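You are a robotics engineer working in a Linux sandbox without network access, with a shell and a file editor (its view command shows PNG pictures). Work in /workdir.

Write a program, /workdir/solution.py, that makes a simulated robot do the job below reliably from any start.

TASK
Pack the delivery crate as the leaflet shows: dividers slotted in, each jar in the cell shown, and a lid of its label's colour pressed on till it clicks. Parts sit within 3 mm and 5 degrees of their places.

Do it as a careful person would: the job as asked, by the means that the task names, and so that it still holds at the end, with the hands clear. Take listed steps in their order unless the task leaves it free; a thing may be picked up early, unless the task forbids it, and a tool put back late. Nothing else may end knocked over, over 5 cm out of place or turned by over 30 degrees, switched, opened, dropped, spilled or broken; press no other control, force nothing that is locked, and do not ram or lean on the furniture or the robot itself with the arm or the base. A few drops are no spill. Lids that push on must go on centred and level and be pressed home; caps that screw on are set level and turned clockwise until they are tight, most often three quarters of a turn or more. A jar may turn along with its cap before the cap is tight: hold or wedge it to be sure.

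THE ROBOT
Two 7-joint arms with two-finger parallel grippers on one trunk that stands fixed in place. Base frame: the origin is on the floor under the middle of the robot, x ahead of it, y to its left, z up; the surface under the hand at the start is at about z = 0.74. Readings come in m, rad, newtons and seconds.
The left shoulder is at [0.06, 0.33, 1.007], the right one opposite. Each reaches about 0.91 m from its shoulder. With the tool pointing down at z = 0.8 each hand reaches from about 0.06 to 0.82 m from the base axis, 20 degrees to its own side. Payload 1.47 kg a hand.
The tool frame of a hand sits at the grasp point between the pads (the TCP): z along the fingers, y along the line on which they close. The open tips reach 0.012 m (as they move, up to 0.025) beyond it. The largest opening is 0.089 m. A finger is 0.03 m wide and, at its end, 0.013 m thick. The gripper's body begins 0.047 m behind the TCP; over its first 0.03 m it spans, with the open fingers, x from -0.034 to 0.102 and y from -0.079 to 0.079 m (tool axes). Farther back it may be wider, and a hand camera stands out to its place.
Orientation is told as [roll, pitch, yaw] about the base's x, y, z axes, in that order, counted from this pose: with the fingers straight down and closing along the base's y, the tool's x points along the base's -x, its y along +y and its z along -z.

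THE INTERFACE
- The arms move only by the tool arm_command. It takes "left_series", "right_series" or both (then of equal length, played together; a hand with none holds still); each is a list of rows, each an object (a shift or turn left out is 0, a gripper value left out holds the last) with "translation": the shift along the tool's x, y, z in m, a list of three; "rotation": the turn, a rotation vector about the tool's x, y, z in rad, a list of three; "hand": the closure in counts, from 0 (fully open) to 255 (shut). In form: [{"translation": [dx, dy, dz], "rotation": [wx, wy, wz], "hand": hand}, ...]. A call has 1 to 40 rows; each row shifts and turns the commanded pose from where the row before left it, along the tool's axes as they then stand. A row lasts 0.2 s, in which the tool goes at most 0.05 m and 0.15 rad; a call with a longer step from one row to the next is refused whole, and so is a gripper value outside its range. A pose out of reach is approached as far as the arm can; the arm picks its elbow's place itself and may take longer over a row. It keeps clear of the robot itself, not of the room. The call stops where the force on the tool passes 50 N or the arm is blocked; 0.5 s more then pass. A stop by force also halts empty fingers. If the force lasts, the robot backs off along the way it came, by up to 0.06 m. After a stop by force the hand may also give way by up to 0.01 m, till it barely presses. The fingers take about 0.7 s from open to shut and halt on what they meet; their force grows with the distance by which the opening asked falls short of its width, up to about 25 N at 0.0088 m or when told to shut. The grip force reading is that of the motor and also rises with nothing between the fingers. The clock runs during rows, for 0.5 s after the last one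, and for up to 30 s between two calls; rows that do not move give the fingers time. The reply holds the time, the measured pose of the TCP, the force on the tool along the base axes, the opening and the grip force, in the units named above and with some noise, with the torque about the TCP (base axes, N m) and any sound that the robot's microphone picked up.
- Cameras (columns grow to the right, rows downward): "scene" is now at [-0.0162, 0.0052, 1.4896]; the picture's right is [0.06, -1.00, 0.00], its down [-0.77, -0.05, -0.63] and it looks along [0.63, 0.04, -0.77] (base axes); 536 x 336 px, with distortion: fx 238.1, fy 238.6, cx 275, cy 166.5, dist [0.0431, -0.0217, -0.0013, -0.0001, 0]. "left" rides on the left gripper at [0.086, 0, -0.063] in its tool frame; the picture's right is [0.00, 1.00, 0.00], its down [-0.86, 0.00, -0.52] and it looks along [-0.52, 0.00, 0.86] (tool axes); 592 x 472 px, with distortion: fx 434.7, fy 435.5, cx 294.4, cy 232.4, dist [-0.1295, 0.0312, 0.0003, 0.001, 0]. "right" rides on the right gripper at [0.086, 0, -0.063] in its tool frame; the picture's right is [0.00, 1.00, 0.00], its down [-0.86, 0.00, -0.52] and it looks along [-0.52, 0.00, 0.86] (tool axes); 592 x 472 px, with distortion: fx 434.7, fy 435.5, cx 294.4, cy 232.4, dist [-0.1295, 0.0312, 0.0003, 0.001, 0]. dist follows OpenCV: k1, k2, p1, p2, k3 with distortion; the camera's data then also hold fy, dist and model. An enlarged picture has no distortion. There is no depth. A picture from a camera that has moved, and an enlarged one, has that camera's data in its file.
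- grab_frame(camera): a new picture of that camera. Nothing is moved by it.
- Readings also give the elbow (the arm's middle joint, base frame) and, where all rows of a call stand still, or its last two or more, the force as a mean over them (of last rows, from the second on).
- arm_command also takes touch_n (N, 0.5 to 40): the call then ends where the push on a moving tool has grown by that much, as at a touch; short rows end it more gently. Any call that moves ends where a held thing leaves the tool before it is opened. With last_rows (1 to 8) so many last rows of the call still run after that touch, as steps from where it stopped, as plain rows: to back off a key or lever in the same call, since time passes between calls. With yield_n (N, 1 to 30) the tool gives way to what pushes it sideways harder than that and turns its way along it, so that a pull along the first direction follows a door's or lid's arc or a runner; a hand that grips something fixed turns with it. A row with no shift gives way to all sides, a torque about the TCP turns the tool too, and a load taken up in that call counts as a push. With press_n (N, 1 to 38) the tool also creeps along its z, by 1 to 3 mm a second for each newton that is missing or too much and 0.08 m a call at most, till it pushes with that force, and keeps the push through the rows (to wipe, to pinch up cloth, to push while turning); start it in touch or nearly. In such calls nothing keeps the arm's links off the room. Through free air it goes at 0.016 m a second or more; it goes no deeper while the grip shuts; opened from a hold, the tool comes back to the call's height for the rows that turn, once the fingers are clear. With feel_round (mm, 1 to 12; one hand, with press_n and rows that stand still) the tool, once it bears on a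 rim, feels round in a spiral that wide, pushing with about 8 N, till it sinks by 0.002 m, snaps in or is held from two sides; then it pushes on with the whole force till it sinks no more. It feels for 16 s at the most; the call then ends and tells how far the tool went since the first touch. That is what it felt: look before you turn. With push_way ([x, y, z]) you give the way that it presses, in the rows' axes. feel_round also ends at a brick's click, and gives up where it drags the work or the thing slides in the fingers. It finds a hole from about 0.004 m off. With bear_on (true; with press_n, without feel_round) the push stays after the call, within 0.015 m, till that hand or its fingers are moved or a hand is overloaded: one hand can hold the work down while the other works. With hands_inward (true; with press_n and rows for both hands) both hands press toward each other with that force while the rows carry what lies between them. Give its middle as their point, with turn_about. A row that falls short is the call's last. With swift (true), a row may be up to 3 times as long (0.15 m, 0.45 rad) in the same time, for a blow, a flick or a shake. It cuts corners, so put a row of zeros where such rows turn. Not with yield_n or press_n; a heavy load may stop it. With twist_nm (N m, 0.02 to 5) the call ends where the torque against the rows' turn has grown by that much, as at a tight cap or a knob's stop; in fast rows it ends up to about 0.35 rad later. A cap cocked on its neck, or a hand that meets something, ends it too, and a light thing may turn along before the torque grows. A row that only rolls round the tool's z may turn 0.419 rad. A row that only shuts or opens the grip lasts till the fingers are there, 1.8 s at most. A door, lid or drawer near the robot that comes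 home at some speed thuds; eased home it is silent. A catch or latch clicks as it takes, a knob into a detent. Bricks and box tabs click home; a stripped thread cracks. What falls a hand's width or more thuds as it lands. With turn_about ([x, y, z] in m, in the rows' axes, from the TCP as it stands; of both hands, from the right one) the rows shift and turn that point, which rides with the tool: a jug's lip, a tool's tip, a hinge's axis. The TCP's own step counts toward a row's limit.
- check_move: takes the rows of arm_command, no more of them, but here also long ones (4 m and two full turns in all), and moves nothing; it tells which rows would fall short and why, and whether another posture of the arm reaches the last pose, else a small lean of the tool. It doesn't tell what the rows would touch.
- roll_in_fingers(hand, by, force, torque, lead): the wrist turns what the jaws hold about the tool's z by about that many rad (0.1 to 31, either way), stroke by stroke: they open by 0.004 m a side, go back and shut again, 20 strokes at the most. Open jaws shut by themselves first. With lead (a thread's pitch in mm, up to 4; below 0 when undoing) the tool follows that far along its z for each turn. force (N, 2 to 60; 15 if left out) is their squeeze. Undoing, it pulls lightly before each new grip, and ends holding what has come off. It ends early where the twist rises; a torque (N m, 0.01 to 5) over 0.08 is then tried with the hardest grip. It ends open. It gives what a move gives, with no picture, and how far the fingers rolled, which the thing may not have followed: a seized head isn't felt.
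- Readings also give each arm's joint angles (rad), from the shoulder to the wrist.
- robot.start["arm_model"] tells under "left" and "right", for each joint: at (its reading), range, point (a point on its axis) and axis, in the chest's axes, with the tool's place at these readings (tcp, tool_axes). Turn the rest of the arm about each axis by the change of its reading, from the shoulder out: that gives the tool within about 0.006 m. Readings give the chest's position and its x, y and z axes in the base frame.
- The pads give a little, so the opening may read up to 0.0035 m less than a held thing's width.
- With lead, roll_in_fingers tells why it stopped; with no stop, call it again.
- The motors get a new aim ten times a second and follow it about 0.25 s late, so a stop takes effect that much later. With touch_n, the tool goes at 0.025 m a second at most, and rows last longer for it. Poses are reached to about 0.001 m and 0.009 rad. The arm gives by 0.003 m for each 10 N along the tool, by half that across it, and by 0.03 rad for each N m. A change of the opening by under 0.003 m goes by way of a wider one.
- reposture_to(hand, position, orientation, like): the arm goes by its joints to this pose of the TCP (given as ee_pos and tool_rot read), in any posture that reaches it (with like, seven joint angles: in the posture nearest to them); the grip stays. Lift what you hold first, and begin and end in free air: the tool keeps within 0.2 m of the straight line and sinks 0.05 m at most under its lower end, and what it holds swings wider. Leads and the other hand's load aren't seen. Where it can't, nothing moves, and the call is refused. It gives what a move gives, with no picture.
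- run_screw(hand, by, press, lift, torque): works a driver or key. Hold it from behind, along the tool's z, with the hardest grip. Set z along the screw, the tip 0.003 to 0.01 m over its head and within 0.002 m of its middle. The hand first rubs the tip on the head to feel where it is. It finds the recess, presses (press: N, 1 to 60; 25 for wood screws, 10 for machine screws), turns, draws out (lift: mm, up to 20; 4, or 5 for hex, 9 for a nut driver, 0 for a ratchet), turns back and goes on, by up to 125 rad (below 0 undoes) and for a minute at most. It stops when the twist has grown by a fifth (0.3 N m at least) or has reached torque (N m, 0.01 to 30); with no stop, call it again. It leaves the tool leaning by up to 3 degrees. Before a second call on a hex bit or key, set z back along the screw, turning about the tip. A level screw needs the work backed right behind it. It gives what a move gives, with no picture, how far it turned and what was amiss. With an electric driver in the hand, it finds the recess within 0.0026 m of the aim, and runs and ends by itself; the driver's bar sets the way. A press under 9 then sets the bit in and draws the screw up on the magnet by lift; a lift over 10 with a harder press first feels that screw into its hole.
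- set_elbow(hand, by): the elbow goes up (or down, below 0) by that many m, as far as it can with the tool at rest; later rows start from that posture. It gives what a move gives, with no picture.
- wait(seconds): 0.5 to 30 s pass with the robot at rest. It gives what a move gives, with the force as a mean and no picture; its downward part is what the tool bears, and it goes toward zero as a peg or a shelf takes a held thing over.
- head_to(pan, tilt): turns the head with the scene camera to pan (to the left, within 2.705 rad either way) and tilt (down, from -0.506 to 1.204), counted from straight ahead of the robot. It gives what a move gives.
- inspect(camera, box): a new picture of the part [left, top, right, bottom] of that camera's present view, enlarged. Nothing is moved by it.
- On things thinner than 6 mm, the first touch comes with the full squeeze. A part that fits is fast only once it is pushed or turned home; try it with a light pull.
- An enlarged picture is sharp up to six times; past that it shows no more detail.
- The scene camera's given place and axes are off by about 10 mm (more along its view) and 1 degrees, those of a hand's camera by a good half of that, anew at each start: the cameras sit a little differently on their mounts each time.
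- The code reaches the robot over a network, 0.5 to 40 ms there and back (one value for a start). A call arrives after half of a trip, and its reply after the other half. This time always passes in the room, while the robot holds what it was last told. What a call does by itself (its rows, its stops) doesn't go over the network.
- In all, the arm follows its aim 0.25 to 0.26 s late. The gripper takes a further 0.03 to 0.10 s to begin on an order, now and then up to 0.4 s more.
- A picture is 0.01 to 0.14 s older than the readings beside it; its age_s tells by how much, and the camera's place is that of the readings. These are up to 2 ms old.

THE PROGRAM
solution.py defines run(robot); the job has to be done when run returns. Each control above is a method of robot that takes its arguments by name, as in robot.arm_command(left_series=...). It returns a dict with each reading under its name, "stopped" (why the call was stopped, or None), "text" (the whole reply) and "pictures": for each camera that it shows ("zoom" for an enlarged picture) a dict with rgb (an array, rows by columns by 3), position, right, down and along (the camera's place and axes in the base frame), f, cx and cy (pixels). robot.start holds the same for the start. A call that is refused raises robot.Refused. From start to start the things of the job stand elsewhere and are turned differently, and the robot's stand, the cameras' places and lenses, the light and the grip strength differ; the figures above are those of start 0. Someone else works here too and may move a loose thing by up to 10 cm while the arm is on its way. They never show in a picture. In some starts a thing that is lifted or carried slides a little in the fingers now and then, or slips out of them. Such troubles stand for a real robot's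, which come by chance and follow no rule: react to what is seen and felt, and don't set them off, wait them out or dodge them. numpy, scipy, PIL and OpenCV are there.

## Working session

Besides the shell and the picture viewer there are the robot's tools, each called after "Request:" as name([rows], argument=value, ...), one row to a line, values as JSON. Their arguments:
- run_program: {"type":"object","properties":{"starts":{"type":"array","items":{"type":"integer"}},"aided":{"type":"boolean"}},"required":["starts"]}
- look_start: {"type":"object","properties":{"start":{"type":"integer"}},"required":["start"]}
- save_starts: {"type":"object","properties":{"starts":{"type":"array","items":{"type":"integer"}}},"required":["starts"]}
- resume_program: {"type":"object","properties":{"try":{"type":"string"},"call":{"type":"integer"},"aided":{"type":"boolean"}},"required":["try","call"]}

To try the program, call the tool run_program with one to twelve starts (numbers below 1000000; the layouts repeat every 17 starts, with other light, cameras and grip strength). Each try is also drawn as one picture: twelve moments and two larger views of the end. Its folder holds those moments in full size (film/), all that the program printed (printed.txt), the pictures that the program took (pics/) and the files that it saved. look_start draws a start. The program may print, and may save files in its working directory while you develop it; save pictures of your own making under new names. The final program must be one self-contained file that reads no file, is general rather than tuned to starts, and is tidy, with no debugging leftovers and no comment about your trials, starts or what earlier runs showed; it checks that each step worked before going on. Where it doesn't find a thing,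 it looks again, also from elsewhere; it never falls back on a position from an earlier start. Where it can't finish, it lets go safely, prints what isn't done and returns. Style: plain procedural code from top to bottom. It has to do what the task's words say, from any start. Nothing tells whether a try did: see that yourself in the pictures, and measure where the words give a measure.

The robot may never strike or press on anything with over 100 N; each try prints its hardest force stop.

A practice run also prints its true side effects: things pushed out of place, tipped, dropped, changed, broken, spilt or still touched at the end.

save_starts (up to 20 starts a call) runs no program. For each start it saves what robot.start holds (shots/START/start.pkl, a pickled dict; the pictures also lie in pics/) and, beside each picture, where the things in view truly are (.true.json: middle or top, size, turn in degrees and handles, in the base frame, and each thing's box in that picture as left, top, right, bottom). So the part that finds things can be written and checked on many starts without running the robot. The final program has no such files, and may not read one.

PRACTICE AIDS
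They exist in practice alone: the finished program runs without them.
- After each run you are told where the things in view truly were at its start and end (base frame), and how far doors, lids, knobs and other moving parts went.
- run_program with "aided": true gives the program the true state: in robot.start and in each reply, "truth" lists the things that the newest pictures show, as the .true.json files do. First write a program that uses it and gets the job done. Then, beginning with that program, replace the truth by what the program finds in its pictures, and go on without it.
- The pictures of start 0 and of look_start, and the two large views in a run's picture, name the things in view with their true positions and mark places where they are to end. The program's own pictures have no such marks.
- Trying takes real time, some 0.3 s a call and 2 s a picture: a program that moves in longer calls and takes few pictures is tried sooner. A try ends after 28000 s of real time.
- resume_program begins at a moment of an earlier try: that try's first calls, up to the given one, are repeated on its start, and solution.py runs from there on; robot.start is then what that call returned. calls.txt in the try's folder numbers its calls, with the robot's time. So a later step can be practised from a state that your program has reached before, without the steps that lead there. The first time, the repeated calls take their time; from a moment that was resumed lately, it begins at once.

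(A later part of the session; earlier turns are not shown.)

```bash
cd /workdir && cat src/10_base.py src/20_pictures.py src/30_fit.py
```

```text
"""Pack the delivery crate as its leaflet shows: dividers, then row by row the jars and their lids."""
import functools
import itertools

import cv2
import numpy as np
from scipy import ndimage, optimize, spatial
from scipy.spatial.transform import Rotation

# Sizes in metres. Every part has its origin in the middle of its foot, x along its length and z up.
TABLE = 0.74
TRAY_L, TRAY_W, TRAY_H, TRAY_FLOOR = 0.33, 0.27, 0.014, 0.004
CRATE_L, CRATE_W, CRATE_H, CRATE_FLOOR = 0.292, 0.152, 0.038, 0.008
WALL, LINER, LINER_H, SLOT, PITCH = 0.005, 0.004, 0.036, 0.0076, 0.070
LONG, SHORT, THICK, HIGH, NOTCH = 0.280, 0.140, 0.006, 0.042, 0.0215
RACK_FLOOR, RACK_PITCH, RAIL_ASIDE, RAIL_H = 0.006, 0.036, 0.045, 0.014
JAR_R, JAR_H, BAND_LOW, BAND_HIGH, RIM_R, RIM_Z = 0.026, 0.078, 0.0305, 0.0605, 0.0226, 0.0762
LID_R, LID_H, LID_SEAT = 0.0275, 0.014, 0.067
LEAFLET_W, LEAFLET_H, LEAFLET_LEAN = 0.42, 0.297, 0.51
PLAN_ASIDE, PLAN_UP, PLAN_PITCH = 0.101, 0.042, 0.032

RISE = 0.11  # at this height over the table a thing is clear of the tops of all others
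ROOM = 0.008  # a hand that keeps this far from other things is well clear of them
ON_TABLE = [0.003, 0.003, 1e-5, 1e-5, 1e-5, 0.02]  # how freely a fit may shift and turn a thing that stands on the table
WIDE_OPEN = 0.089
MEETING = (0.52, 0.0, 0.95)  # where the hands pass a part to each other
CAMERA_AT, CAMERA_TIP = np.array([0.0862, 0.0, -0.063]), 0.5431  # a hand camera's place in its tool frame
ELBOW_UP = [-0.67, -0.59, 0.0, 2.34, 0.0, 1.4, -2.24]  # a parked arm's joints, far from their limits

COLOURS = ("red", "yellow", "green", "blue")
DIVIDERS = ("long divider", "short divider")
SIDE = {"left": 1.0, "right": -1.0}
SHOULDER = {hand: np.array([0.06, side * 0.33, 1.007]) for hand, side in SIDE.items()}
OTHER = {"left": "right", "right": "left"}
DOWN = np.diag([-1.0, 1.0, -1.0])
UP = np.array([0.0, 0.0, 1.0])
DEG = np.pi / 180

# What the program knows: the last readings, the cameras' mounting errors and the things' poses.
known = {}


class Trouble(Exception):
    """A step did not work out."""


class Stuck(Trouble):
    """An arm could not follow its rows."""


# ---------------------------------------------------------------- poses

def rot(vector):
    return cv2.Rodrigues(np.asarray(vector, float))[0]


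def rotvec(matrix):
    return Rotation.from_matrix(matrix).as_rotvec()


def frame(place=(0, 0, 0), axes=np.eye(3)):
    pose = np.eye(4)
    pose[:3, :3], pose[:3, 3] = axes, place
    return pose


def flat(x, y, z, yaw=0.0):
    return frame((x, y, z), rot(UP * yaw))


def nudge(six):
    return frame(six[:3], rot(six[3:6]))


def shifted(pose, by):
    return frame(by) @ pose


def apply(pose, points):
    return np.asarray(points, float) @ pose[:3, :3].T + pose[:3, 3]


def inverse(pose):
    return np.linalg.inv(pose)


def yaw_of(pose):
    return np.arctan2(pose[1, 0], pose[0, 0])


def tilt_of(pose):
    return np.arccos(np.clip(pose[2, 2], -1, 1))


def wrap(angle, period=2 * np.pi):
    return (angle + period / 2) % period - period / 2


def heading(angle):
    return np.array([np.cos(angle), np.sin(angle), 0.0])


def unit(vectors):
    return vectors / np.maximum(np.linalg.norm(vectors, axis=-1, keepdims=True), 1e-12)


def upright(pose):
    return flat(*pose[:3, 3], yaw_of(pose))


def level_grid(low, high, cell, z):
    """The points of a level grid between two corners, by row and column."""
    return np.stack(np.meshgrid(np.arange(low[0], high[0], cell), np.arange(low[1], high[1], cell), [z]), -1)[:, :, 0]


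def apart(a, b):
    """The level distance between two poses."""
    return np.linalg.norm(a[:2, 3] - b[:2, 3])


def count_near(pose, others):
    return sum(apart(pose, other) < 0.03 for other in others)


def box(pose, low, high):
    """A box between two corners given in a pose's axes, as its middle's pose and half sizes."""
    low, high = np.array(low, float), np.array(high, float)
    return pose @ frame((low + high) / 2), np.abs(high - low) / 2


def beam(a, b, half):
    """A square box from one point to another."""
    along = unit(b - a)
    aside = unit(np.cross(along, (0.01, 0.02, 1)))
    return frame((a + b) / 2, np.c_[along, aside, np.cross(along, aside)]), np.array([np.linalg.norm(b - a) / 2 + half, half, half])


def points_in(boxes, step):
    """Points that fill the boxes to their corners."""
    grids = [np.meshgrid(*[np.linspace(-h, h, int(2 * h / step) + 2) for h in half]) for _, half in boxes]
    return np.vstack([apply(pose, np.reshape(grid, (3, -1)).T) for (pose, _), grid in zip(boxes, grids)])


# ---------------------------------------------------------------- pictures

def make_view(picture, camera, reading):
    """A picture with its camera's data and the hands' poses at that moment."""
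    u, _, vt = np.linalg.svd(np.array([picture["right"], picture["down"], picture["along"]]).T)
    view = {"camera": camera, "pose": frame(picture["position"], u @ vt),
            "rgb": cv2.GaussianBlur((picture["rgb"].astype(np.float32) / 255) ** 2, (0, 0), 0.7),
            "focal": np.array([picture["f"], picture.get("fy", picture["f"])]),
            "centre": np.array([picture["cx"], picture["cy"]]),
            "dist": np.array(picture.get("dist", np.zeros(5)), float),
            "tools": {hand: tool_in(reading, hand) for hand in SIDE},
            "widths": {hand: reading[hand + "_width"] for hand in SIDE},
            "elbows": {hand: np.array(reading[hand + "_elbow"]) for hand in SIDE}}
    if camera in SIDE:
        # A hand camera's data are finer than the tool's readings, and tell those readings' offset.
        tool = view["pose"] @ inverse(frame(CAMERA_AT, rot((0, -CAMERA_TIP, 0)) @ rot(UP * np.pi / 2)))
        read = view["tools"][camera]
        known["offset"][camera] += 0.3 * np.r_[tool[:3, 3] - read[:3, 3], rotvec(tool[:3, :3] @ read[:3, :3].T)]
        view["tools"][camera] = tool
    return view


def tool_in(reading, hand):
    offset = known["offset"][hand]
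    axes = rot(offset[3:]) @ Rotation.from_euler("xyz", reading[hand + "_tool_rot"]).as_matrix() @ DOWN
    return frame(reading[hand + "_ee_pos"] + offset[:3], axes)


def eye_of(view, mount=None):
    """The camera's pose, with its mounting error taken out."""
    return view["pose"] @ nudge(known["mount"][view["camera"]] if mount is None else mount)


def project(view, points, eye=None):
    q = apply(inverse(eye_of(view) if eye is None else eye), points)
    depth = np.maximum(q[..., 2], 1e-4)
    x, y = q[..., 0] / depth, q[..., 1] / depth
    k1, k2, p1, p2, _ = view["dist"]
    r = np.minimum(x * x + y * y, 2.0)
    gain = 1 + k1 * r + k2 * r * r
    bent = np.stack([x * gain + 2 * p1 * x * y + p2 * (r + 2 * x * x),
                     y * gain + 2 * p2 * x * y + p1 * (r + 2 * y * y)], -1)
    return bent * view["focal"] + view["centre"]


def on_level(view, pixels, z):
    """Where the pixels' rays meet the level z."""
    lens = np.array([[view["focal"][0], 0, view["centre"][0]], [0, view["focal"][1], view["centre"][1]], [0, 0, 1]])
    plain = cv2.undistortPoints(np.asarray(pixels, float).reshape(-1, 1, 2), lens, view["dist"]).reshape(-1, 2)
    eye = eye_of(view)
    rays = np.c_[plain, np.ones(len(plain))] @ eye[:3, :3].T
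    return eye[:3, 3] + rays * ((z - eye[2, 3]) / np.minimum(rays[:, 2], -1e-3))[:, None]


def in_picture(view, pixels, margin=3):
    rows, columns = view["rgb"].shape[:2]
    return ((pixels > margin) & (pixels < np.array([columns, rows]) - 1 - margin)).all(-1)


def sample(image, pixels):
    """The image's values at pixels given as an array of any shape."""
    spots = [pixels[..., 1], pixels[..., 0]]
    if image.ndim == 2:
        return ndimage.map_coordinates(image, spots, order=1, mode="nearest")
    return np.stack([sample(image[..., k], pixels) for k in range(image.shape[2])], -1)


def hidden(points, eye, boxes):
    """Which points lie behind one of the boxes, seen from the eye's place."""
    behind = np.zeros(len(points), bool)
    for pose, half in boxes:
        start = apply(inverse(pose), points)
        way = apply(inverse(pose), eye) - start
        way[np.abs(way) < 1e-9] = 1e-9
        a, b = (-half - start) / way, (half - start) / way
        behind |= np.maximum(np.minimum(a, b).max(1), 0) < np.minimum(np.maximum(a, b).min(1), 1)
    return behind


def finger_reach(width):
    """How far the finger tips stand beyond the TCP at an opening."""
    return np.interp(width, [0, 0.025, 0.05, 0.07, 0.089], [0.025, 0.025, 0.0225, 0.0185, 0.012])


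def hand_boxes(tool, width, grow=0.0, shut=None):
    """Body, camera, wrist, plug, fingers and knuckles of a hand, with the room that they sweep in shutting to a width."""
    shut = width if shut is None else shut
    tip, g = finger_reach(shut), np.full(3, grow)
    parts = [((-0.038, -0.079, -0.15), (0.038, 0.079, -0.047)), ((0.03, -0.045, -0.11), (0.105, 0.045, -0.047)),
             ((-0.055, -0.055, -0.29), (0.055, 0.055, -0.15)), ((-0.062, -0.03, -0.16), (-0.03, 0.03, -0.1))]
    for s in (-1, 1):
        parts.append(((-0.015, s * shut / 2, tip - 0.04), (0.015, s * (width / 2 + 0.013), tip)))
        parts.append(((-0.018, s * shut / 2, -0.06), (0.018, s * (width / 2 + 0.034), tip - 0.04)))
    return [box(tool, np.minimum(a, b) - g, np.maximum(a, b) + g) for a, b in parts]


def hands_in(view):
    """The boxes of the hands and arms that may cover something in a view."""
    boxes = []
    for hand in SIDE:
        tool, elbow = view["tools"][hand], view["elbows"][hand]
        parts = hand_boxes(tool, view["widths"][hand], 0.0015)
        arm = [beam(SHOULDER[hand], elbow, 0.07), beam(elbow, apply(tool, (0, 0, -0.27)), 0.06)]
        boxes += parts[4:] if hand == view["camera"] else parts + arm
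    return boxes


def channel(view, name):
    """An image in which the named kind of thing stands out. Its brightness is linear where edges must be exact."""
    if name not in view:
        light = view["rgb"].sum(-1) + 0.01
        r, g, b = np.moveaxis(np.sqrt(view["rgb"]), -1, 0)
        if name == "light":
            image = cv2.GaussianBlur(light, (0, 0), 3)
        elif name == "wood":
            image = 0.5 * light
        elif name == "any":
            image = view["rgb"] * np.array([0.8, 1.0, 1.4], np.float32)
        elif name == "glass":
            levels = np.log(view["rgb"] + 0.006)
            image = 0.15 * levels.mean(-1) - 0.3 * levels.std(-1)
        elif name == "board":
            image = np.clip(np.minimum(r - g - 1.1 * (g - b), 3.5 * (g - b) - (r - g)) / (r + g + b + 0.08) * 14, 0, 1)
        elif name.endswith(" tint"):
            image = {"red": r - g - 0.8 * np.abs(g - b), "yellow": np.minimum(g, r) - b - 0.5 * (r - g).clip(0),
                     "green": g - np.maximum(r, b), "blue": b - np.maximum(r, g)}[name.split()[0]] / (r + g + b + 0.08)
        else:
            image = {"red": 1.12 * r - g - 0.8 * np.abs(g - b), "yellow": 1.12 * np.minimum(g, r) - b - 0.5 * (r - g).clip(0),
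                     "green": 1.12 * g - np.maximum(r, b), "blue": 1.12 * b - np.maximum(r, g)}[name] / np.sqrt(np.median(light))
        view[name] = image
    return view[name]


# ---------------------------------------------------------------- fitting shapes to the edges in pictures
# A shape gives, for an eye's place in its own axes, the edge points that it shows, their
# tangents and the way into the face that they bound.

def line(a, b, inward, step=0.004, trim=0.001):
    a, b = np.array(a, float), np.array(b, float)
    length = np.linalg.norm(b - a)
    count = max(1, int(length / step))
    along = trim + (np.arange(count) + 0.5) / count * (length - 2 * trim)
    return np.c_[a + np.outer(along, unit(b - a)), np.tile(unit(b - a), (count, 1)), np.tile(inward, (count, 1))]


def edge_points(view, shape, pose, eye, blockers):
    """The shape's edge points that the view shows, with their pixels and inward normals."""
    edges = shape(apply(inverse(pose), eye[:3, 3]))
    points = apply(pose, edges[:, :3])
    pixels = project(view, points, eye)
    keep = in_picture(view, pixels)
    keep[keep] = ~hidden(points[keep], eye[:3, 3], hands_in(view) + list(blockers))
    edges, pixels = edges[keep], pixels[keep]
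    along = project(view, apply(pose, edges[:, :3] + 1e-4 * edges[:, 3:6]), eye) - pixels
    inward = project(view, apply(pose, edges[:, :3] + 1e-4 * edges[:, 6:9]), eye) - pixels
    normals = unit(along)[:, ::-1] * [1, -1]
    normals *= np.where((normals * inward).sum(1) < 0, -1, 1)[:, None]
    return edges[:, :3], pixels, normals


def rise(image, pixels, normals, gap):
    """How much the image rises along the normals; of an image with several layers, how much it changes."""
    change = sample(image, pixels + gap * normals) - sample(image, pixels - gap * normals)
    return change if image.ndim == 2 else np.linalg.norm(change, axis=-1)


def full_rise(view, name, pixels):
    """The rise that makes a clear edge at these pixels."""
    return 0.15 * sample(channel(view, "light"), pixels) if name in ("wood", "any") else np.full(pixels.shape[:-1], 0.05)


def nearest_edges(view, name, pixels, normals, reach):
    """For each point, the offset along its normal to the best edge within reach, and how clear that edge is."""
    offsets = np.arange(-reach - 1, reach + 1.01, 0.5)
    spots = pixels[:, None] + offsets[:, None] * normals[:, None]
    across = normals[:, None, ::-1] * [1, -1]
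    profile = sum(rise(channel(view, name), spots + k * across, normals[:, None], 0.7) for k in (-1, 0, 1)) / 3
    peak = (profile[:, 1:-1] >= profile[:, :-2]) & (profile[:, 1:-1] > profile[:, 2:])
    merit = np.where(peak, profile[:, 1:-1], 0) * np.exp(-0.5 * (offsets[1:-1] / (0.7 * reach)) ** 2)
    best, rows = merit.argmax(1) + 1, np.arange(len(pixels))
    a, b, c = profile[rows, best - 1], profile[rows, best], profile[rows, best + 1]
    fine = np.clip(0.5 * (a - c) / np.minimum(a - 2 * b + c, -1e-9), -0.5, 0.5)
    clear = np.clip(3 * b / full_rise(view, name, pixels) - 0.2, 0, 1)
    return offsets[best] + 0.5 * fine, np.where(merit.max(1) > 0, clear, 0)


def fit(sights, spread, reaches=(4, 2, 1.5), start=None):
    """Finds the numbers that lay shapes on the pictures' edges.

    A sight is (view, channel name, shape, place, blockers); place(numbers) gives the shape's and
    the camera's pose. spread tells how far from zero each number may be expected. Returns the
    numbers and, for each sight, the share of its points that lie on an edge.
    """
    spread = np.array(spread, float)
    x = np.zeros(len(spread)) if start is None else np.array(start, float)
    for reach in reaches:
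        found = []
        for view, name, shape, place, blockers in sights:
            points, pixels, normals = edge_points(view, shape, *place(x), blockers)
            offsets, clear = nearest_edges(view, name, pixels, normals, reach)
            found.append((points, pixels + offsets[:, None] * normals, normals, clear))

        def misses(numbers):
            parts = []
            for (view, _, _, place, _), (points, goals, normals, _) in zip(sights, found):
                pose, eye = place(numbers)
                parts.append(((project(view, apply(pose, points), eye) - goals) * normals).sum(1))
            return np.concatenate(parts)

        strength = np.concatenate([entry[3] for entry in found])
        miss = misses(x)
        change = np.array([(misses(x + step) - miss) / 1e-3 for step in np.diag(spread * 1e-3)]).T
        move = np.zeros(len(x))
        for scale in np.geomspace(reach, max(0.4, reach / 4), 6):
            weight = strength / (1 + ((miss + change @ move) / scale) ** 2) / 2
            move = np.linalg.solve(change.T @ (change * weight[:, None]) + np.eye(len(x)),
                                   -change.T @ (weight * miss) - x / spread)
        x = x + move * spread
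    good = (np.abs(misses(x)) < 1.0) & (strength > 0.1)
    ends = np.cumsum([len(entry[0]) for entry in found])[:-1]
    return x, [part.sum() / max(len(part), 12) for part in np.split(good, ends)]


def match_scores(views, name, shape, pose, candidates, blockers=(), gap=1.5):
    """For poses near a given one, how much the shape's edges stand out in the views, from 0 to 1."""
    candidates, total, count = np.array(candidates), 0, 0
    for view in views:
        eye = eye_of(view)
        points, _, normals = edge_points(view, shape, pose, eye, blockers)
        every = len(points) // 120 + 1
        points, normals = points[::every], normals[::every]
        pixels = project(view, np.einsum("kij,nj->kni", candidates[:, :3, :3], points) + candidates[:, None, :3, 3], eye)
        clear = np.tanh(rise(channel(view, name), pixels, normals, gap) / full_rise(view, name, pixels) / 1.5)
        total, count = total + (clear * in_picture(view, pixels)).sum(1), count + len(points)
    return total / max(count, 12)


def best_match(views, name, shape, pose, candidates, blockers=(), gap=1.5):
    """Of a pose and others near it, the one whose edges stand out most in the views."""
    candidates = [pose] + list(candidates)
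    return candidates[match_scores(views, name, shape, pose, candidates, blockers, gap).argmax()]


def around(pose, far, step, turns=(0,)):
    """Poses on a level grid around a pose."""
    grid = np.arange(-far, far + step / 2, step)
    turned = [pose @ flat(0, 0, 0, turn) for turn in turns]
    return [shifted(one, (x, y, 0)) for one in turned for x in grid for y in grid]


def refit(views, name, shape, pose, spread, blockers=(), reaches=(4, 2, 1.5), about=None):
    """A thing's pose fitted to the views, and each view's share of edge points.

    The spread is meant in the thing's own axes, or in those of the pose given as about.
    """
    about = pose if about is None else about
    eyes, within = [eye_of(view) for view in views], inverse(about) @ pose
    x, shares = fit([(view, name, shape, lambda x, eye=eye: (about @ nudge(x) @ within, eye), blockers)
                     for view, eye in zip(views, eyes)], spread, reaches)
    return about @ nudge(x) @ within, shares


def follow(views, name, shape, pose, spread, blockers, candidates, gap, about=None):
    """Fits a thing where it was, or at one of the candidate poses if more of its edges show there."""
    stayed = refit(views, name, shape, pose, spread, blockers, (3, 2, 1.5), about)
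    start = best_match(views, name, shape, pose, candidates, blockers, gap)
    moved = refit(views, name, shape, start, spread, blockers, (2.5 * gap, 1.5 * gap, 2, 1.5), about)
    if np.mean(moved[1]) > np.mean(stayed[1]) + 0.04: log('   moved', diff(moved[0], stayed[0]), np.array(moved[1]), np.array(stayed[1]))  #dev
    return moved if np.mean(moved[1]) > np.mean(stayed[1]) + 0.04 else stayed
```

```bash
cd /workdir && cat src/35_shapes.py src/40_find.py
```

```text
# ---------------------------------------------------------------- the parts' shapes

def crate_boxes(pose, shrink=0.0):
    """The four walls with their liners."""
    a, b, boxes = CRATE_L / 2 - shrink, CRATE_W / 2 - shrink, []
    deep, top = WALL + LINER - 2 * shrink, (LINER_H - shrink if shrink else CRATE_H)
    for s in (-1, 1):
        boxes += [box(pose, (-a, s * b, 0), (a, s * (b - deep), top)), box(pose, (s * a, -b, 0), (s * (a - deep), b, top))]
    return boxes


def crate_shape(eye):
    """The rim's outer edge, the liners' inner edge and the sides of the slots."""
    bevel = 0.00025
    a, b, rim = CRATE_L / 2 - bevel, CRATE_W / 2 - bevel, CRATE_H - bevel
    c, d = CRATE_L / 2 - WALL - LINER + bevel, CRATE_W / 2 - WALL - LINER + bevel
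    top, gap, low = LINER_H - bevel, SLOT / 2 + bevel, CRATE_FLOOR + 0.006
    edges = []
    for s in (-1, 1):
        edges += [line((-a, s * b, rim), (a, s * b, rim), (0, -s, 0)), line((s * a, -b, rim), (s * a, b, rim), (-s, 0, 0), 0.003)]
        edges += [line((k * PITCH + gap, s * d, top), ((k + 1) * PITCH - gap, s * d, top), (0, s, 0)) for k in range(-2, 2)]
        for t in (-1, 1):
            edges.append(line((s * c, t * gap, top), (s * c, t * d, top), (s, 0, 0), 0.003))
            if s * eye[0] < c - 0.03:
                edges.append(line((s * c, t * gap, low), (s * c, t * gap, top), (0, t, 0), 0.003))
            if s * eye[1] < d - 0.03:
                edges += [line((k * PITCH + t * gap, s * d, low), (k * PITCH + t * gap, s * d, top), (t, 0, 0), 0.003)
                          for k in (-1, 0, 1)]
    edges = np.vstack(edges)
    return edges[~hidden(edges[:, :3], eye, crate_boxes(np.eye(4), 0.0006))]


def tray_shape(eye):
    """The straight parts of the rim's outer edge, but for those whose outer wall shows."""
    a, b, corner, edges = TRAY_L / 2, TRAY_W / 2, 0.02, []
    for s in (-1, 1):
        if s * eye[1] < b + 0.2 * eye[2]:
            edges.append(line((-a, s * b, TRAY_H), (a, s * b, TRAY_H), (0, -s, 0), trim=corner))
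        if s * eye[0] < a + 0.2 * eye[2]:
            edges.append(line((s * a, -b, TRAY_H), (s * a, b, TRAY_H), (-s, 0, 0), trim=corner))
    return np.vstack(edges)


def rack_boxes(pose):
    """The rack's plate and its two rails, from the pose of the long divider in it."""
    near, far = -0.015, 3 * RACK_PITCH + 0.015
    rails = [box(pose, (s * RAIL_ASIDE - 0.005, near, 0), (s * RAIL_ASIDE + 0.005, far, RAIL_H)) for s in (-1, 1)]
    return rails + [box(pose, (-0.075, near, -RACK_FLOOR), (0.075, far, 0))]


def divider_pieces(length):
    """A divider as rectangles (x from, x to, z from, z to): the long one is notched from above, a short one from below."""
    notches, (low, high) = ((-PITCH, 0, PITCH), (0, HIGH - NOTCH)) if length == LONG else ((0,), (NOTCH, HIGH))
    cuts = [-length / 2] + [x + s * SLOT / 2 for x in notches for s in (-1, 1)] + [length / 2]
    return [(a, b, low, high) if k % 2 else (a, b, 0, HIGH) for k, (a, b) in enumerate(zip(cuts, cuts[1:]))]


def divider_boxes(length, pose, shrink=0.0):
    return [box(pose, (a + shrink, -THICK / 2 + shrink, low + shrink), (b - shrink, THICK / 2 - shrink, high - shrink))
            for a, b, low, high in divider_pieces(length)]


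def divider_shape(length):
    pieces, bevel = divider_pieces(length), 0.0001
    side, edges = THICK / 2 - bevel, []
    for k, (a, b, low, high) in enumerate(pieces):
        for s in (-1, 1):
            edges += [line((a, s * side, z), (b, s * side, z), (0, -s, way), 0.003)
                      for z, way in ((low + bevel, 1), (high - bevel, -1))]
        if k % 2 == 0:
            for x, way, near in ((a + bevel, 1, k - 1), (b - bevel, -1, k + 1)):
                bottom, top = (0, HIGH) if near in (-1, len(pieces)) else (HIGH - NOTCH, HIGH) if length == LONG else (0, NOTCH)
                edges += [line((x, s * side, bottom), (x, s * side, top), (way, -s, 0), 0.002) for s in (-1, 1)]
                edges += [line((x, -side, z), (x, side, z), (way, 0, up), 0.0011)
                          for z, up in ((bevel, 1), (HIGH - bevel, -1)) if bottom <= z <= top]
    edges, solid = np.vstack(edges), divider_boxes(length, np.eye(4), 0.0003)
    return lambda eye: edges[~hidden(edges[:, :3], eye, solid)]


def arc(radius, z, start, stop, inward_r, inward_z, count):
    angles = np.linspace(start, stop, count)
    out = np.stack([np.cos(angles), np.sin(angles), 0 * angles], 1)
    return np.c_[radius * out + z * UP, np.cross(UP, out), inward_r * out + inward_z * UP]


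def flanks(radius, low, high, facing, half):
    return [line(radius * heading(facing + s * half) + low * UP, radius * heading(facing + s * half) + high * UP,
                 -heading(facing + s * half), 0.002) for s in (-1, 1)]


def lid_shape(eye):
    """The outline of a lid, from whichever side."""
    facing, half = np.arctan2(eye[1], eye[0]), np.arccos(min(1, LID_R / max(np.hypot(eye[0], eye[1]), 1e-6)))
    bevel, way = 0.0004, 1 if eye[2] > LID_H / 2 else -1
    near, far = (LID_H / 2 + s * way * (LID_H / 2 - bevel) for s in (1, -1))
    edges = [arc(LID_R - bevel, near, facing + half, facing + 2 * np.pi - half, -1, -way, int(70 - 22 * half))]
    if half > 0.3:
        edges += [arc(LID_R - bevel, far, facing - half, facing + half, -1, way, int(22 * half))]
    return np.vstack(edges + (flanks(LID_R, 0.001, LID_H - 0.001, facing, half) if half > 1.0 else []))


def band_shape(eye):
    """The upper and lower edge of a jar's label."""
    facing, half = np.arctan2(eye[1], eye[0]), np.arccos(min(0.9, JAR_R / max(np.hypot(eye[0], eye[1]), 1e-6)))
    return np.vstack([arc(JAR_R, z, facing - 0.85 * half, facing + 0.85 * half, 0, way, 40) for z, way in ((BAND_LOW, 1), (BAND_HIGH, -1))])


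def jar_shape(eye):
    """The edges of a jar's pale glass: at its label and on both sides of its rim."""
    label = band_shape(eye) * [1, 1, 1, 1, 1, 1, -1, -1, -1]
    return np.vstack([label] + [arc(RIM_R + s * 0.0011, RIM_Z, 0, 2 * np.pi, -s, 0, 48) for s in (-1, 1)])


def hollow_shape(_):
    """The inner edge of a lid's skirt, which shows when the lid lies upside down."""
    return arc(LID_R - 0.0035, 0, 0, 2 * np.pi, 1, 0, 48)


def round_boxes(radius, high, pose):
    """A jar or lid as boxes that together come close to its round outline."""
    return [box(pose @ flat(0, 0, 0, k * np.pi / 4), (-radius, -0.414 * radius, 0), (radius, 0.414 * radius, high))
            for k in range(4)]


def leaflet_boxes(pose):
    return [box(pose, (-LEAFLET_W / 2, -0.006, 0), (LEAFLET_W / 2, 0, LEAFLET_H))]


# For the round parts: the shape of what is coloured on them, and the height of its middle.
ROUND = {"lid": {"shape": lid_shape, "seen": LID_H / 2}, "jar": {"shape": band_shape, "seen": (BAND_LOW + BAND_HIGH) / 2}}


# ---------------------------------------------------------------- finding things

def best_overlays(image, grid, yaws, pattern, z):
    """A few distinct level poses at which a pattern, a function of a thing's own x and y, agrees best with an image of a grid."""
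    cell = grid[0, 1, 0] - grid[0, 0, 0]
    u, v = np.meshgrid(*[np.arange(-85, 86) * cell] * 2)
    found, kept = [], []
    for yaw in yaws * DEG:
        kernel = pattern(u * np.cos(yaw) + v * np.sin(yaw), v * np.cos(yaw) - u * np.sin(yaw)).astype(np.float32)
        score = cv2.filter2D(image, -1, kernel, borderType=cv2.BORDER_CONSTANT)
        row, column = np.unravel_index(score.argmax(), score.shape)
        found.append((score.max(), flat(*grid[row, column, :2], z, yaw)))
    for _, pose in sorted(found, key=lambda entry: -entry[0]):
        if all(apart(pose, other) > 0.012 or abs(wrap(yaw_of(pose) - yaw_of(other), np.pi)) > 7 * DEG for other in kept):
            kept.append(pose)
    return kept[:4]


def best_fitting(view, name, shape, guesses, far, spread, gap):
    """Of the fits near some guessed poses, the one with the greatest share of edges, and that share."""
    tries = []
    for guess in guesses:
        pose = best_match([view], name, shape, guess, around(guess, far, 0.0015, np.arange(-3, 3.1, 1) * DEG), gap=gap)
        pose, shares = refit([view], name, shape, pose, spread, reaches=(2.5 * gap, 2, 1.5))
        tries.append((pose, shares[0]))
    return max(tries, key=lambda one: one[1])


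def find_crate(view):
    """The crate's pose up to half a turn, from its bright rim, and the share of its edges that fit."""
    def rim(x, y):
        return np.abs(np.minimum(CRATE_L / 2 - np.abs(x), CRATE_W / 2 - np.abs(y)) - 0.0035) < 0.0035

    grid = level_grid((0.2, -0.5), (0.95, 0.5), 0.002, TABLE + CRATE_H)
    pixels = project(view, grid)
    warm = sample(view["rgb"][..., 0] - view["rgb"][..., 2], pixels).clip(0)
    ridge = np.tanh(4 * (warm / (cv2.GaussianBlur(warm, (0, 0), 4) + 0.3 * warm.mean()) - 0.8)) * in_picture(view, pixels)
    guesses = best_overlays(ridge - cv2.GaussianBlur(ridge, (0, 0), 5), grid, np.arange(-180, 0, 2), rim, TABLE)
    pose, share = best_fitting(view, "wood", crate_shape, guesses, 0.009, [0.01, 0.01, 0.01, 0.02, 0.02, 0.03], 1.5)
    return flat(pose[0, 3], pose[1, 3], TABLE, yaw_of(pose)), share


def find_tray(view, hand):
    """The pose of the pale tray on a hand's side, and the share of its edges that fit."""
    def border(x, y):
        depth = np.minimum(TRAY_L / 2 - np.abs(x), TRAY_W / 2 - np.abs(y))
        return np.sign(depth) * (np.abs(depth) < 0.015)

    grid = level_grid((0.2, min(0, SIDE[hand] * 0.7)), (0.95, max(0, SIDE[hand] * 0.7)), 0.003, TABLE + TRAY_H)
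    pixels = project(view, grid)
    red, _, blue = np.moveaxis(sample(view["rgb"], pixels), -1, 0)
    pale = np.tanh(blue / np.percentile(blue, 80)) * np.clip(blue / (red + 0.01), 0, 0.7) * in_picture(view, pixels)
    guesses = best_overlays(pale, grid, np.arange(-30, 31, 1.5), border, TABLE)
    return best_fitting(view, "glass", tray_shape, guesses[:2], 0.016, ON_TABLE, 1.5)


def match_crate(view, crate, far):
    """The crate's pose as one uncalibrated view shows it, and the share of its edges that fit."""
    rough = best_match([view], "wood", crate_shape, crate, around(crate, far, 0.003, np.arange(-3, 3.1, 1.5) * DEG), gap=2.5)
    sight, tries = unit(view["pose"][:3, 3] - rough[:3, 3]), []
    for nearer in np.linspace(-1, 1, 9) * (0.052 if view["camera"] == "scene" else 0.024):
        pose = shifted(rough, nearer * sight)
        pose = best_match([view], "wood", crate_shape, pose, around(pose, 0.008, 0.001, (-0.7 * DEG, 0, 0.7 * DEG)), gap=1.2)
        pose, shares = refit([view], "wood", crate_shape, pose, [0.005, 0.005, 0.005, 0.012, 0.012, 0.02], reaches=(4, 3, 2, 1.5))
        tries.append((pose, shares[0]))
    return max(tries, key=lambda one: one[1])


def calibrate(views, crate):
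    """Fits the crate's pose and the cameras' mounting errors together; returns the pose and each view's share."""
    cameras = sorted({view["camera"] for view in views})
    spread = [0.02, 0.02, 0.00005, 0.05]
    for camera in cameras:
        spread += [0.008, 0.008, 0.02] + [0.012] * 3 if camera == "scene" else [0.005, 0.005, 0.01] + [0.008] * 3

    def placed(view):
        at = 4 + 6 * cameras.index(view["camera"])
        return lambda x: (shifted(crate, x[:3]) @ flat(0, 0, 0, x[3]), eye_of(view, x[at:at + 6]))

    # Each view is first matched by itself; the common start is what agrees best with them all.
    marks = np.array([(x * CRATE_L / 2, y * CRATE_W / 2, CRATE_H) for x in (-1, 0, 1) for y in (-1, 1)])
    goals = []
    for view in views:
        pose, share = match_crate(view, crate, 0.036)
        if share > 0.75:
            goals.append((view, project(view, apply(pose, marks))))

    def misses(x):
        parts = [(project(view, apply(placed(view)(x)[0], marks), placed(view)(x)[1]) - goal).ravel() for view, goal in goals]
        return np.concatenate(parts + [0.5 * x / spread])

    start = optimize.least_squares(misses, np.zeros(len(spread)), x_scale=spread, loss="soft_l1").x
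    x, shares = fit([(view, "wood", crate_shape, placed(view), ()) for view in views], spread, (3, 2, 1.5), start)
    for k, camera in enumerate(cameras):
        known["mount"][camera] = x[4 + 6 * k:10 + 6 * k]
    return placed(views[0])(x)[0], shares


def dots_on_front(views, crate):
    """How red the two dots are on the crate's side at -y, in the view that shows them best."""
    spots = apply(crate, [(s * 0.086 + x, -CRATE_W / 2, 0.019) for s in (-1, 1) for x in (-0.004, 0, 0.004)])
    best = 0.0
    for view in views:
        pixels, eye = project(view, spots), eye_of(view)[:3, 3]
        seen = in_picture(view, pixels) & ~hidden(spots, eye, hands_in(view))
        if seen.any() and unit(eye - crate[:3, 3] + CRATE_W / 2 * crate[:3, 1]) @ crate[:3, 1] < -0.1:
            best = max(best, sample(channel(view, "red"), pixels[seen]).mean())
    return best


def rack_places(rack):
    """The dividers' kinds and poses in the rack, from the long one's pose."""
    return [("short divider" if k else "long divider", rack @ frame((0, k * RACK_PITCH, 0))) for k in range(4)]


def rack_shape(eye):
    places, edges = rack_places(np.eye(4)), []
    for kind, pose in places:
        part = KINDS[kind]["shape"](eye - pose[:3, 3])
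        part[:, :3] += pose[:3, 3]
        others = [one for other, at in places if at is not pose for one in KINDS[other]["boxes"](at)]
        edges.append(part[(part[:, 2] > 0.016) & ~hidden(part[:, :3], eye, others)])
    return np.vstack(edges)


def find_rack(view):
    """The long divider's pose in the full rack and the share of the dividers' edges that fit."""
    def outline(x, y):
        depth = np.maximum(np.minimum(LONG / 2 - np.abs(x), np.minimum(y + 0.02, 0.012 - y)),
                           np.minimum(SHORT / 2 - np.abs(x), np.minimum(y, 3 * RACK_PITCH + 0.012 - y)))
        return (depth > 0) - 0.7 * ((depth <= 0) & (depth > -0.012))

    grid = level_grid((0.3, -0.5), (1.0, 0.5), 0.003, TABLE + RACK_FLOOR + HIGH - 0.01)
    pixels = project(view, grid)
    board = sample(channel(view, "board"), pixels) * in_picture(view, pixels)
    guesses = best_overlays(board, grid, np.arange(-135, -44, 3), outline, TABLE + RACK_FLOOR)
    return best_fitting(view, "any", rack_shape, guesses, 0.012, [0.005, 0.005, 0.001, 0.003, 0.003, 0.02], 1.0)


def round_scores(view, kind, places, blockers):
    """How well the outline of a standing jar or lid shows at each place, by colour."""
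    eye = eye_of(view)
    middles = places + UP * ROUND[kind]["seen"]
    way = eye[:3, 3] - middles
    seen = in_picture(view, project(view, middles), 12)
    seen[seen] = ~hidden(middles[seen], eye[:3, 3], hands_in(view) + list(blockers))
    if kind == "jar":
        seen &= np.hypot(way[:, 0], way[:, 1]) > 0.25 * way[:, 2] + JAR_R
    edges = ROUND[kind]["shape"](np.array([0.15, 0, 0.2]))[::3]
    pairs = np.stack([edges[:, :3] + side * 0.0035 * edges[:, 6:9] for side in (1, -1)])
    facing = unit(way[seen] * (1, 1, 0))[:, None, None]
    pixels = project(view, places[seen, None, None] + pairs[..., :1] * facing + pairs[..., 1:2] * np.cross(UP, facing) + pairs[..., 2:] * UP)
    scores = np.zeros((len(COLOURS), len(places)))
    for row, colour in zip(scores, COLOURS):
        inside, outside = np.moveaxis(sample(channel(view, colour), pixels), 1, 0)
        clear = np.tanh(np.minimum(inside - outside, 3 * inside - 0.06) / (0.04 + 0.5 * inside.clip(0)))
        row[seen] = np.sort(clear, 1)[:, :int(0.7 * len(edges))].mean(1)
    return scores


def find_round(views, kind, z, blockers):
    """The jars or lids that the views show standing at a level, as (score, colour, pose), clearest first."""
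    grid = level_grid((0.33, -0.7), (1.03, 0.7), 0.003, z)
    maps = np.max([round_scores(view, kind, grid.reshape(-1, 3), blockers) for view in views], 0).reshape(-1, *grid.shape[:2])
    found = []
    for colour, row, column in np.argwhere((maps == ndimage.maximum_filter(maps, (1, 9, 9))) & (maps > 0.35)):
        found.append((maps[colour, row, column], COLOURS[colour], frame(grid[row, column])))
    kept = []
    for entry in sorted(found, key=lambda entry: -entry[0]):
        if all(apart(entry[2], other[2]) > 0.045 for other in kept):
            kept.append(entry)
    return kept


def find_plan(view):
    """The colours of the leaflet's eight discs, back row first and from the left, and the leaflet's pose; or None."""
    discs = []
    for colour, level in zip(COLOURS, (0.25, 0.21, 0.11, 0.11)):
        mask = cv2.morphologyEx((channel(view, colour) > level).astype(np.uint8), cv2.MORPH_OPEN, np.ones((3, 3)))
        _, _, stats, middles = cv2.connectedComponentsWithStats(mask)
        discs += [(area, colour, middle) for (_, _, wide, high, area), middle in zip(stats[1:], middles[1:])
                  if area > 30 and 0.6 < area / (wide * high) < 0.92 and 0.6 < wide / high < 1.7]
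    discs = sorted(discs, key=lambda disc: -disc[0])[:24]
    middles, areas = np.array([disc[2] for disc in discs]), np.array([disc[0] for disc in discs])
    lattice = np.array([(column, row) for row in range(2) for column in range(4)], float)
    for a, b, c in itertools.permutations(range(len(discs)), 3):
        along, down = (middles[b] - middles[a]) / 3, middles[c] - middles[a]
        pitch = np.linalg.norm(along)
        if along[0] < 0.8 * pitch or down[1] < 0.5 * pitch or np.linalg.norm(down) > 1.3 * pitch:
            continue
        gaps = np.linalg.norm((middles[a] + lattice @ [along, down])[:, None] - middles, axis=2)
        chosen = gaps.argmin(1)
        if gaps.min(1).max() < 0.2 * pitch and areas[chosen].min() > max(0.6 * areas[chosen].max(), 0.25 * pitch ** 2):
            return [discs[k][1] for k in chosen], leaflet_at(view, middles[chosen])
    return None


def leaflet_at(view, discs):
    """The leaflet's pose, with z up its leaning sheet, from the pixels of its plan's discs."""
    rows = [on_level(view, pixels, TABLE + 0.002 + (PLAN_UP + up * PLAN_PITCH) * np.cos(LEAFLET_LEAN))
            for pixels, up in ((discs[:4], 0.5), (discs[4:], -0.5))]
    along = sum(row[3] - row[0] for row in rows)
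    axes = rot(UP * np.arctan2(along[1], along[0])) @ rot((-LEAFLET_LEAN, 0, 0))
    return frame(np.mean(rows, (0, 1)), axes) @ frame((-PLAN_ASIDE, 0, -PLAN_UP))
```

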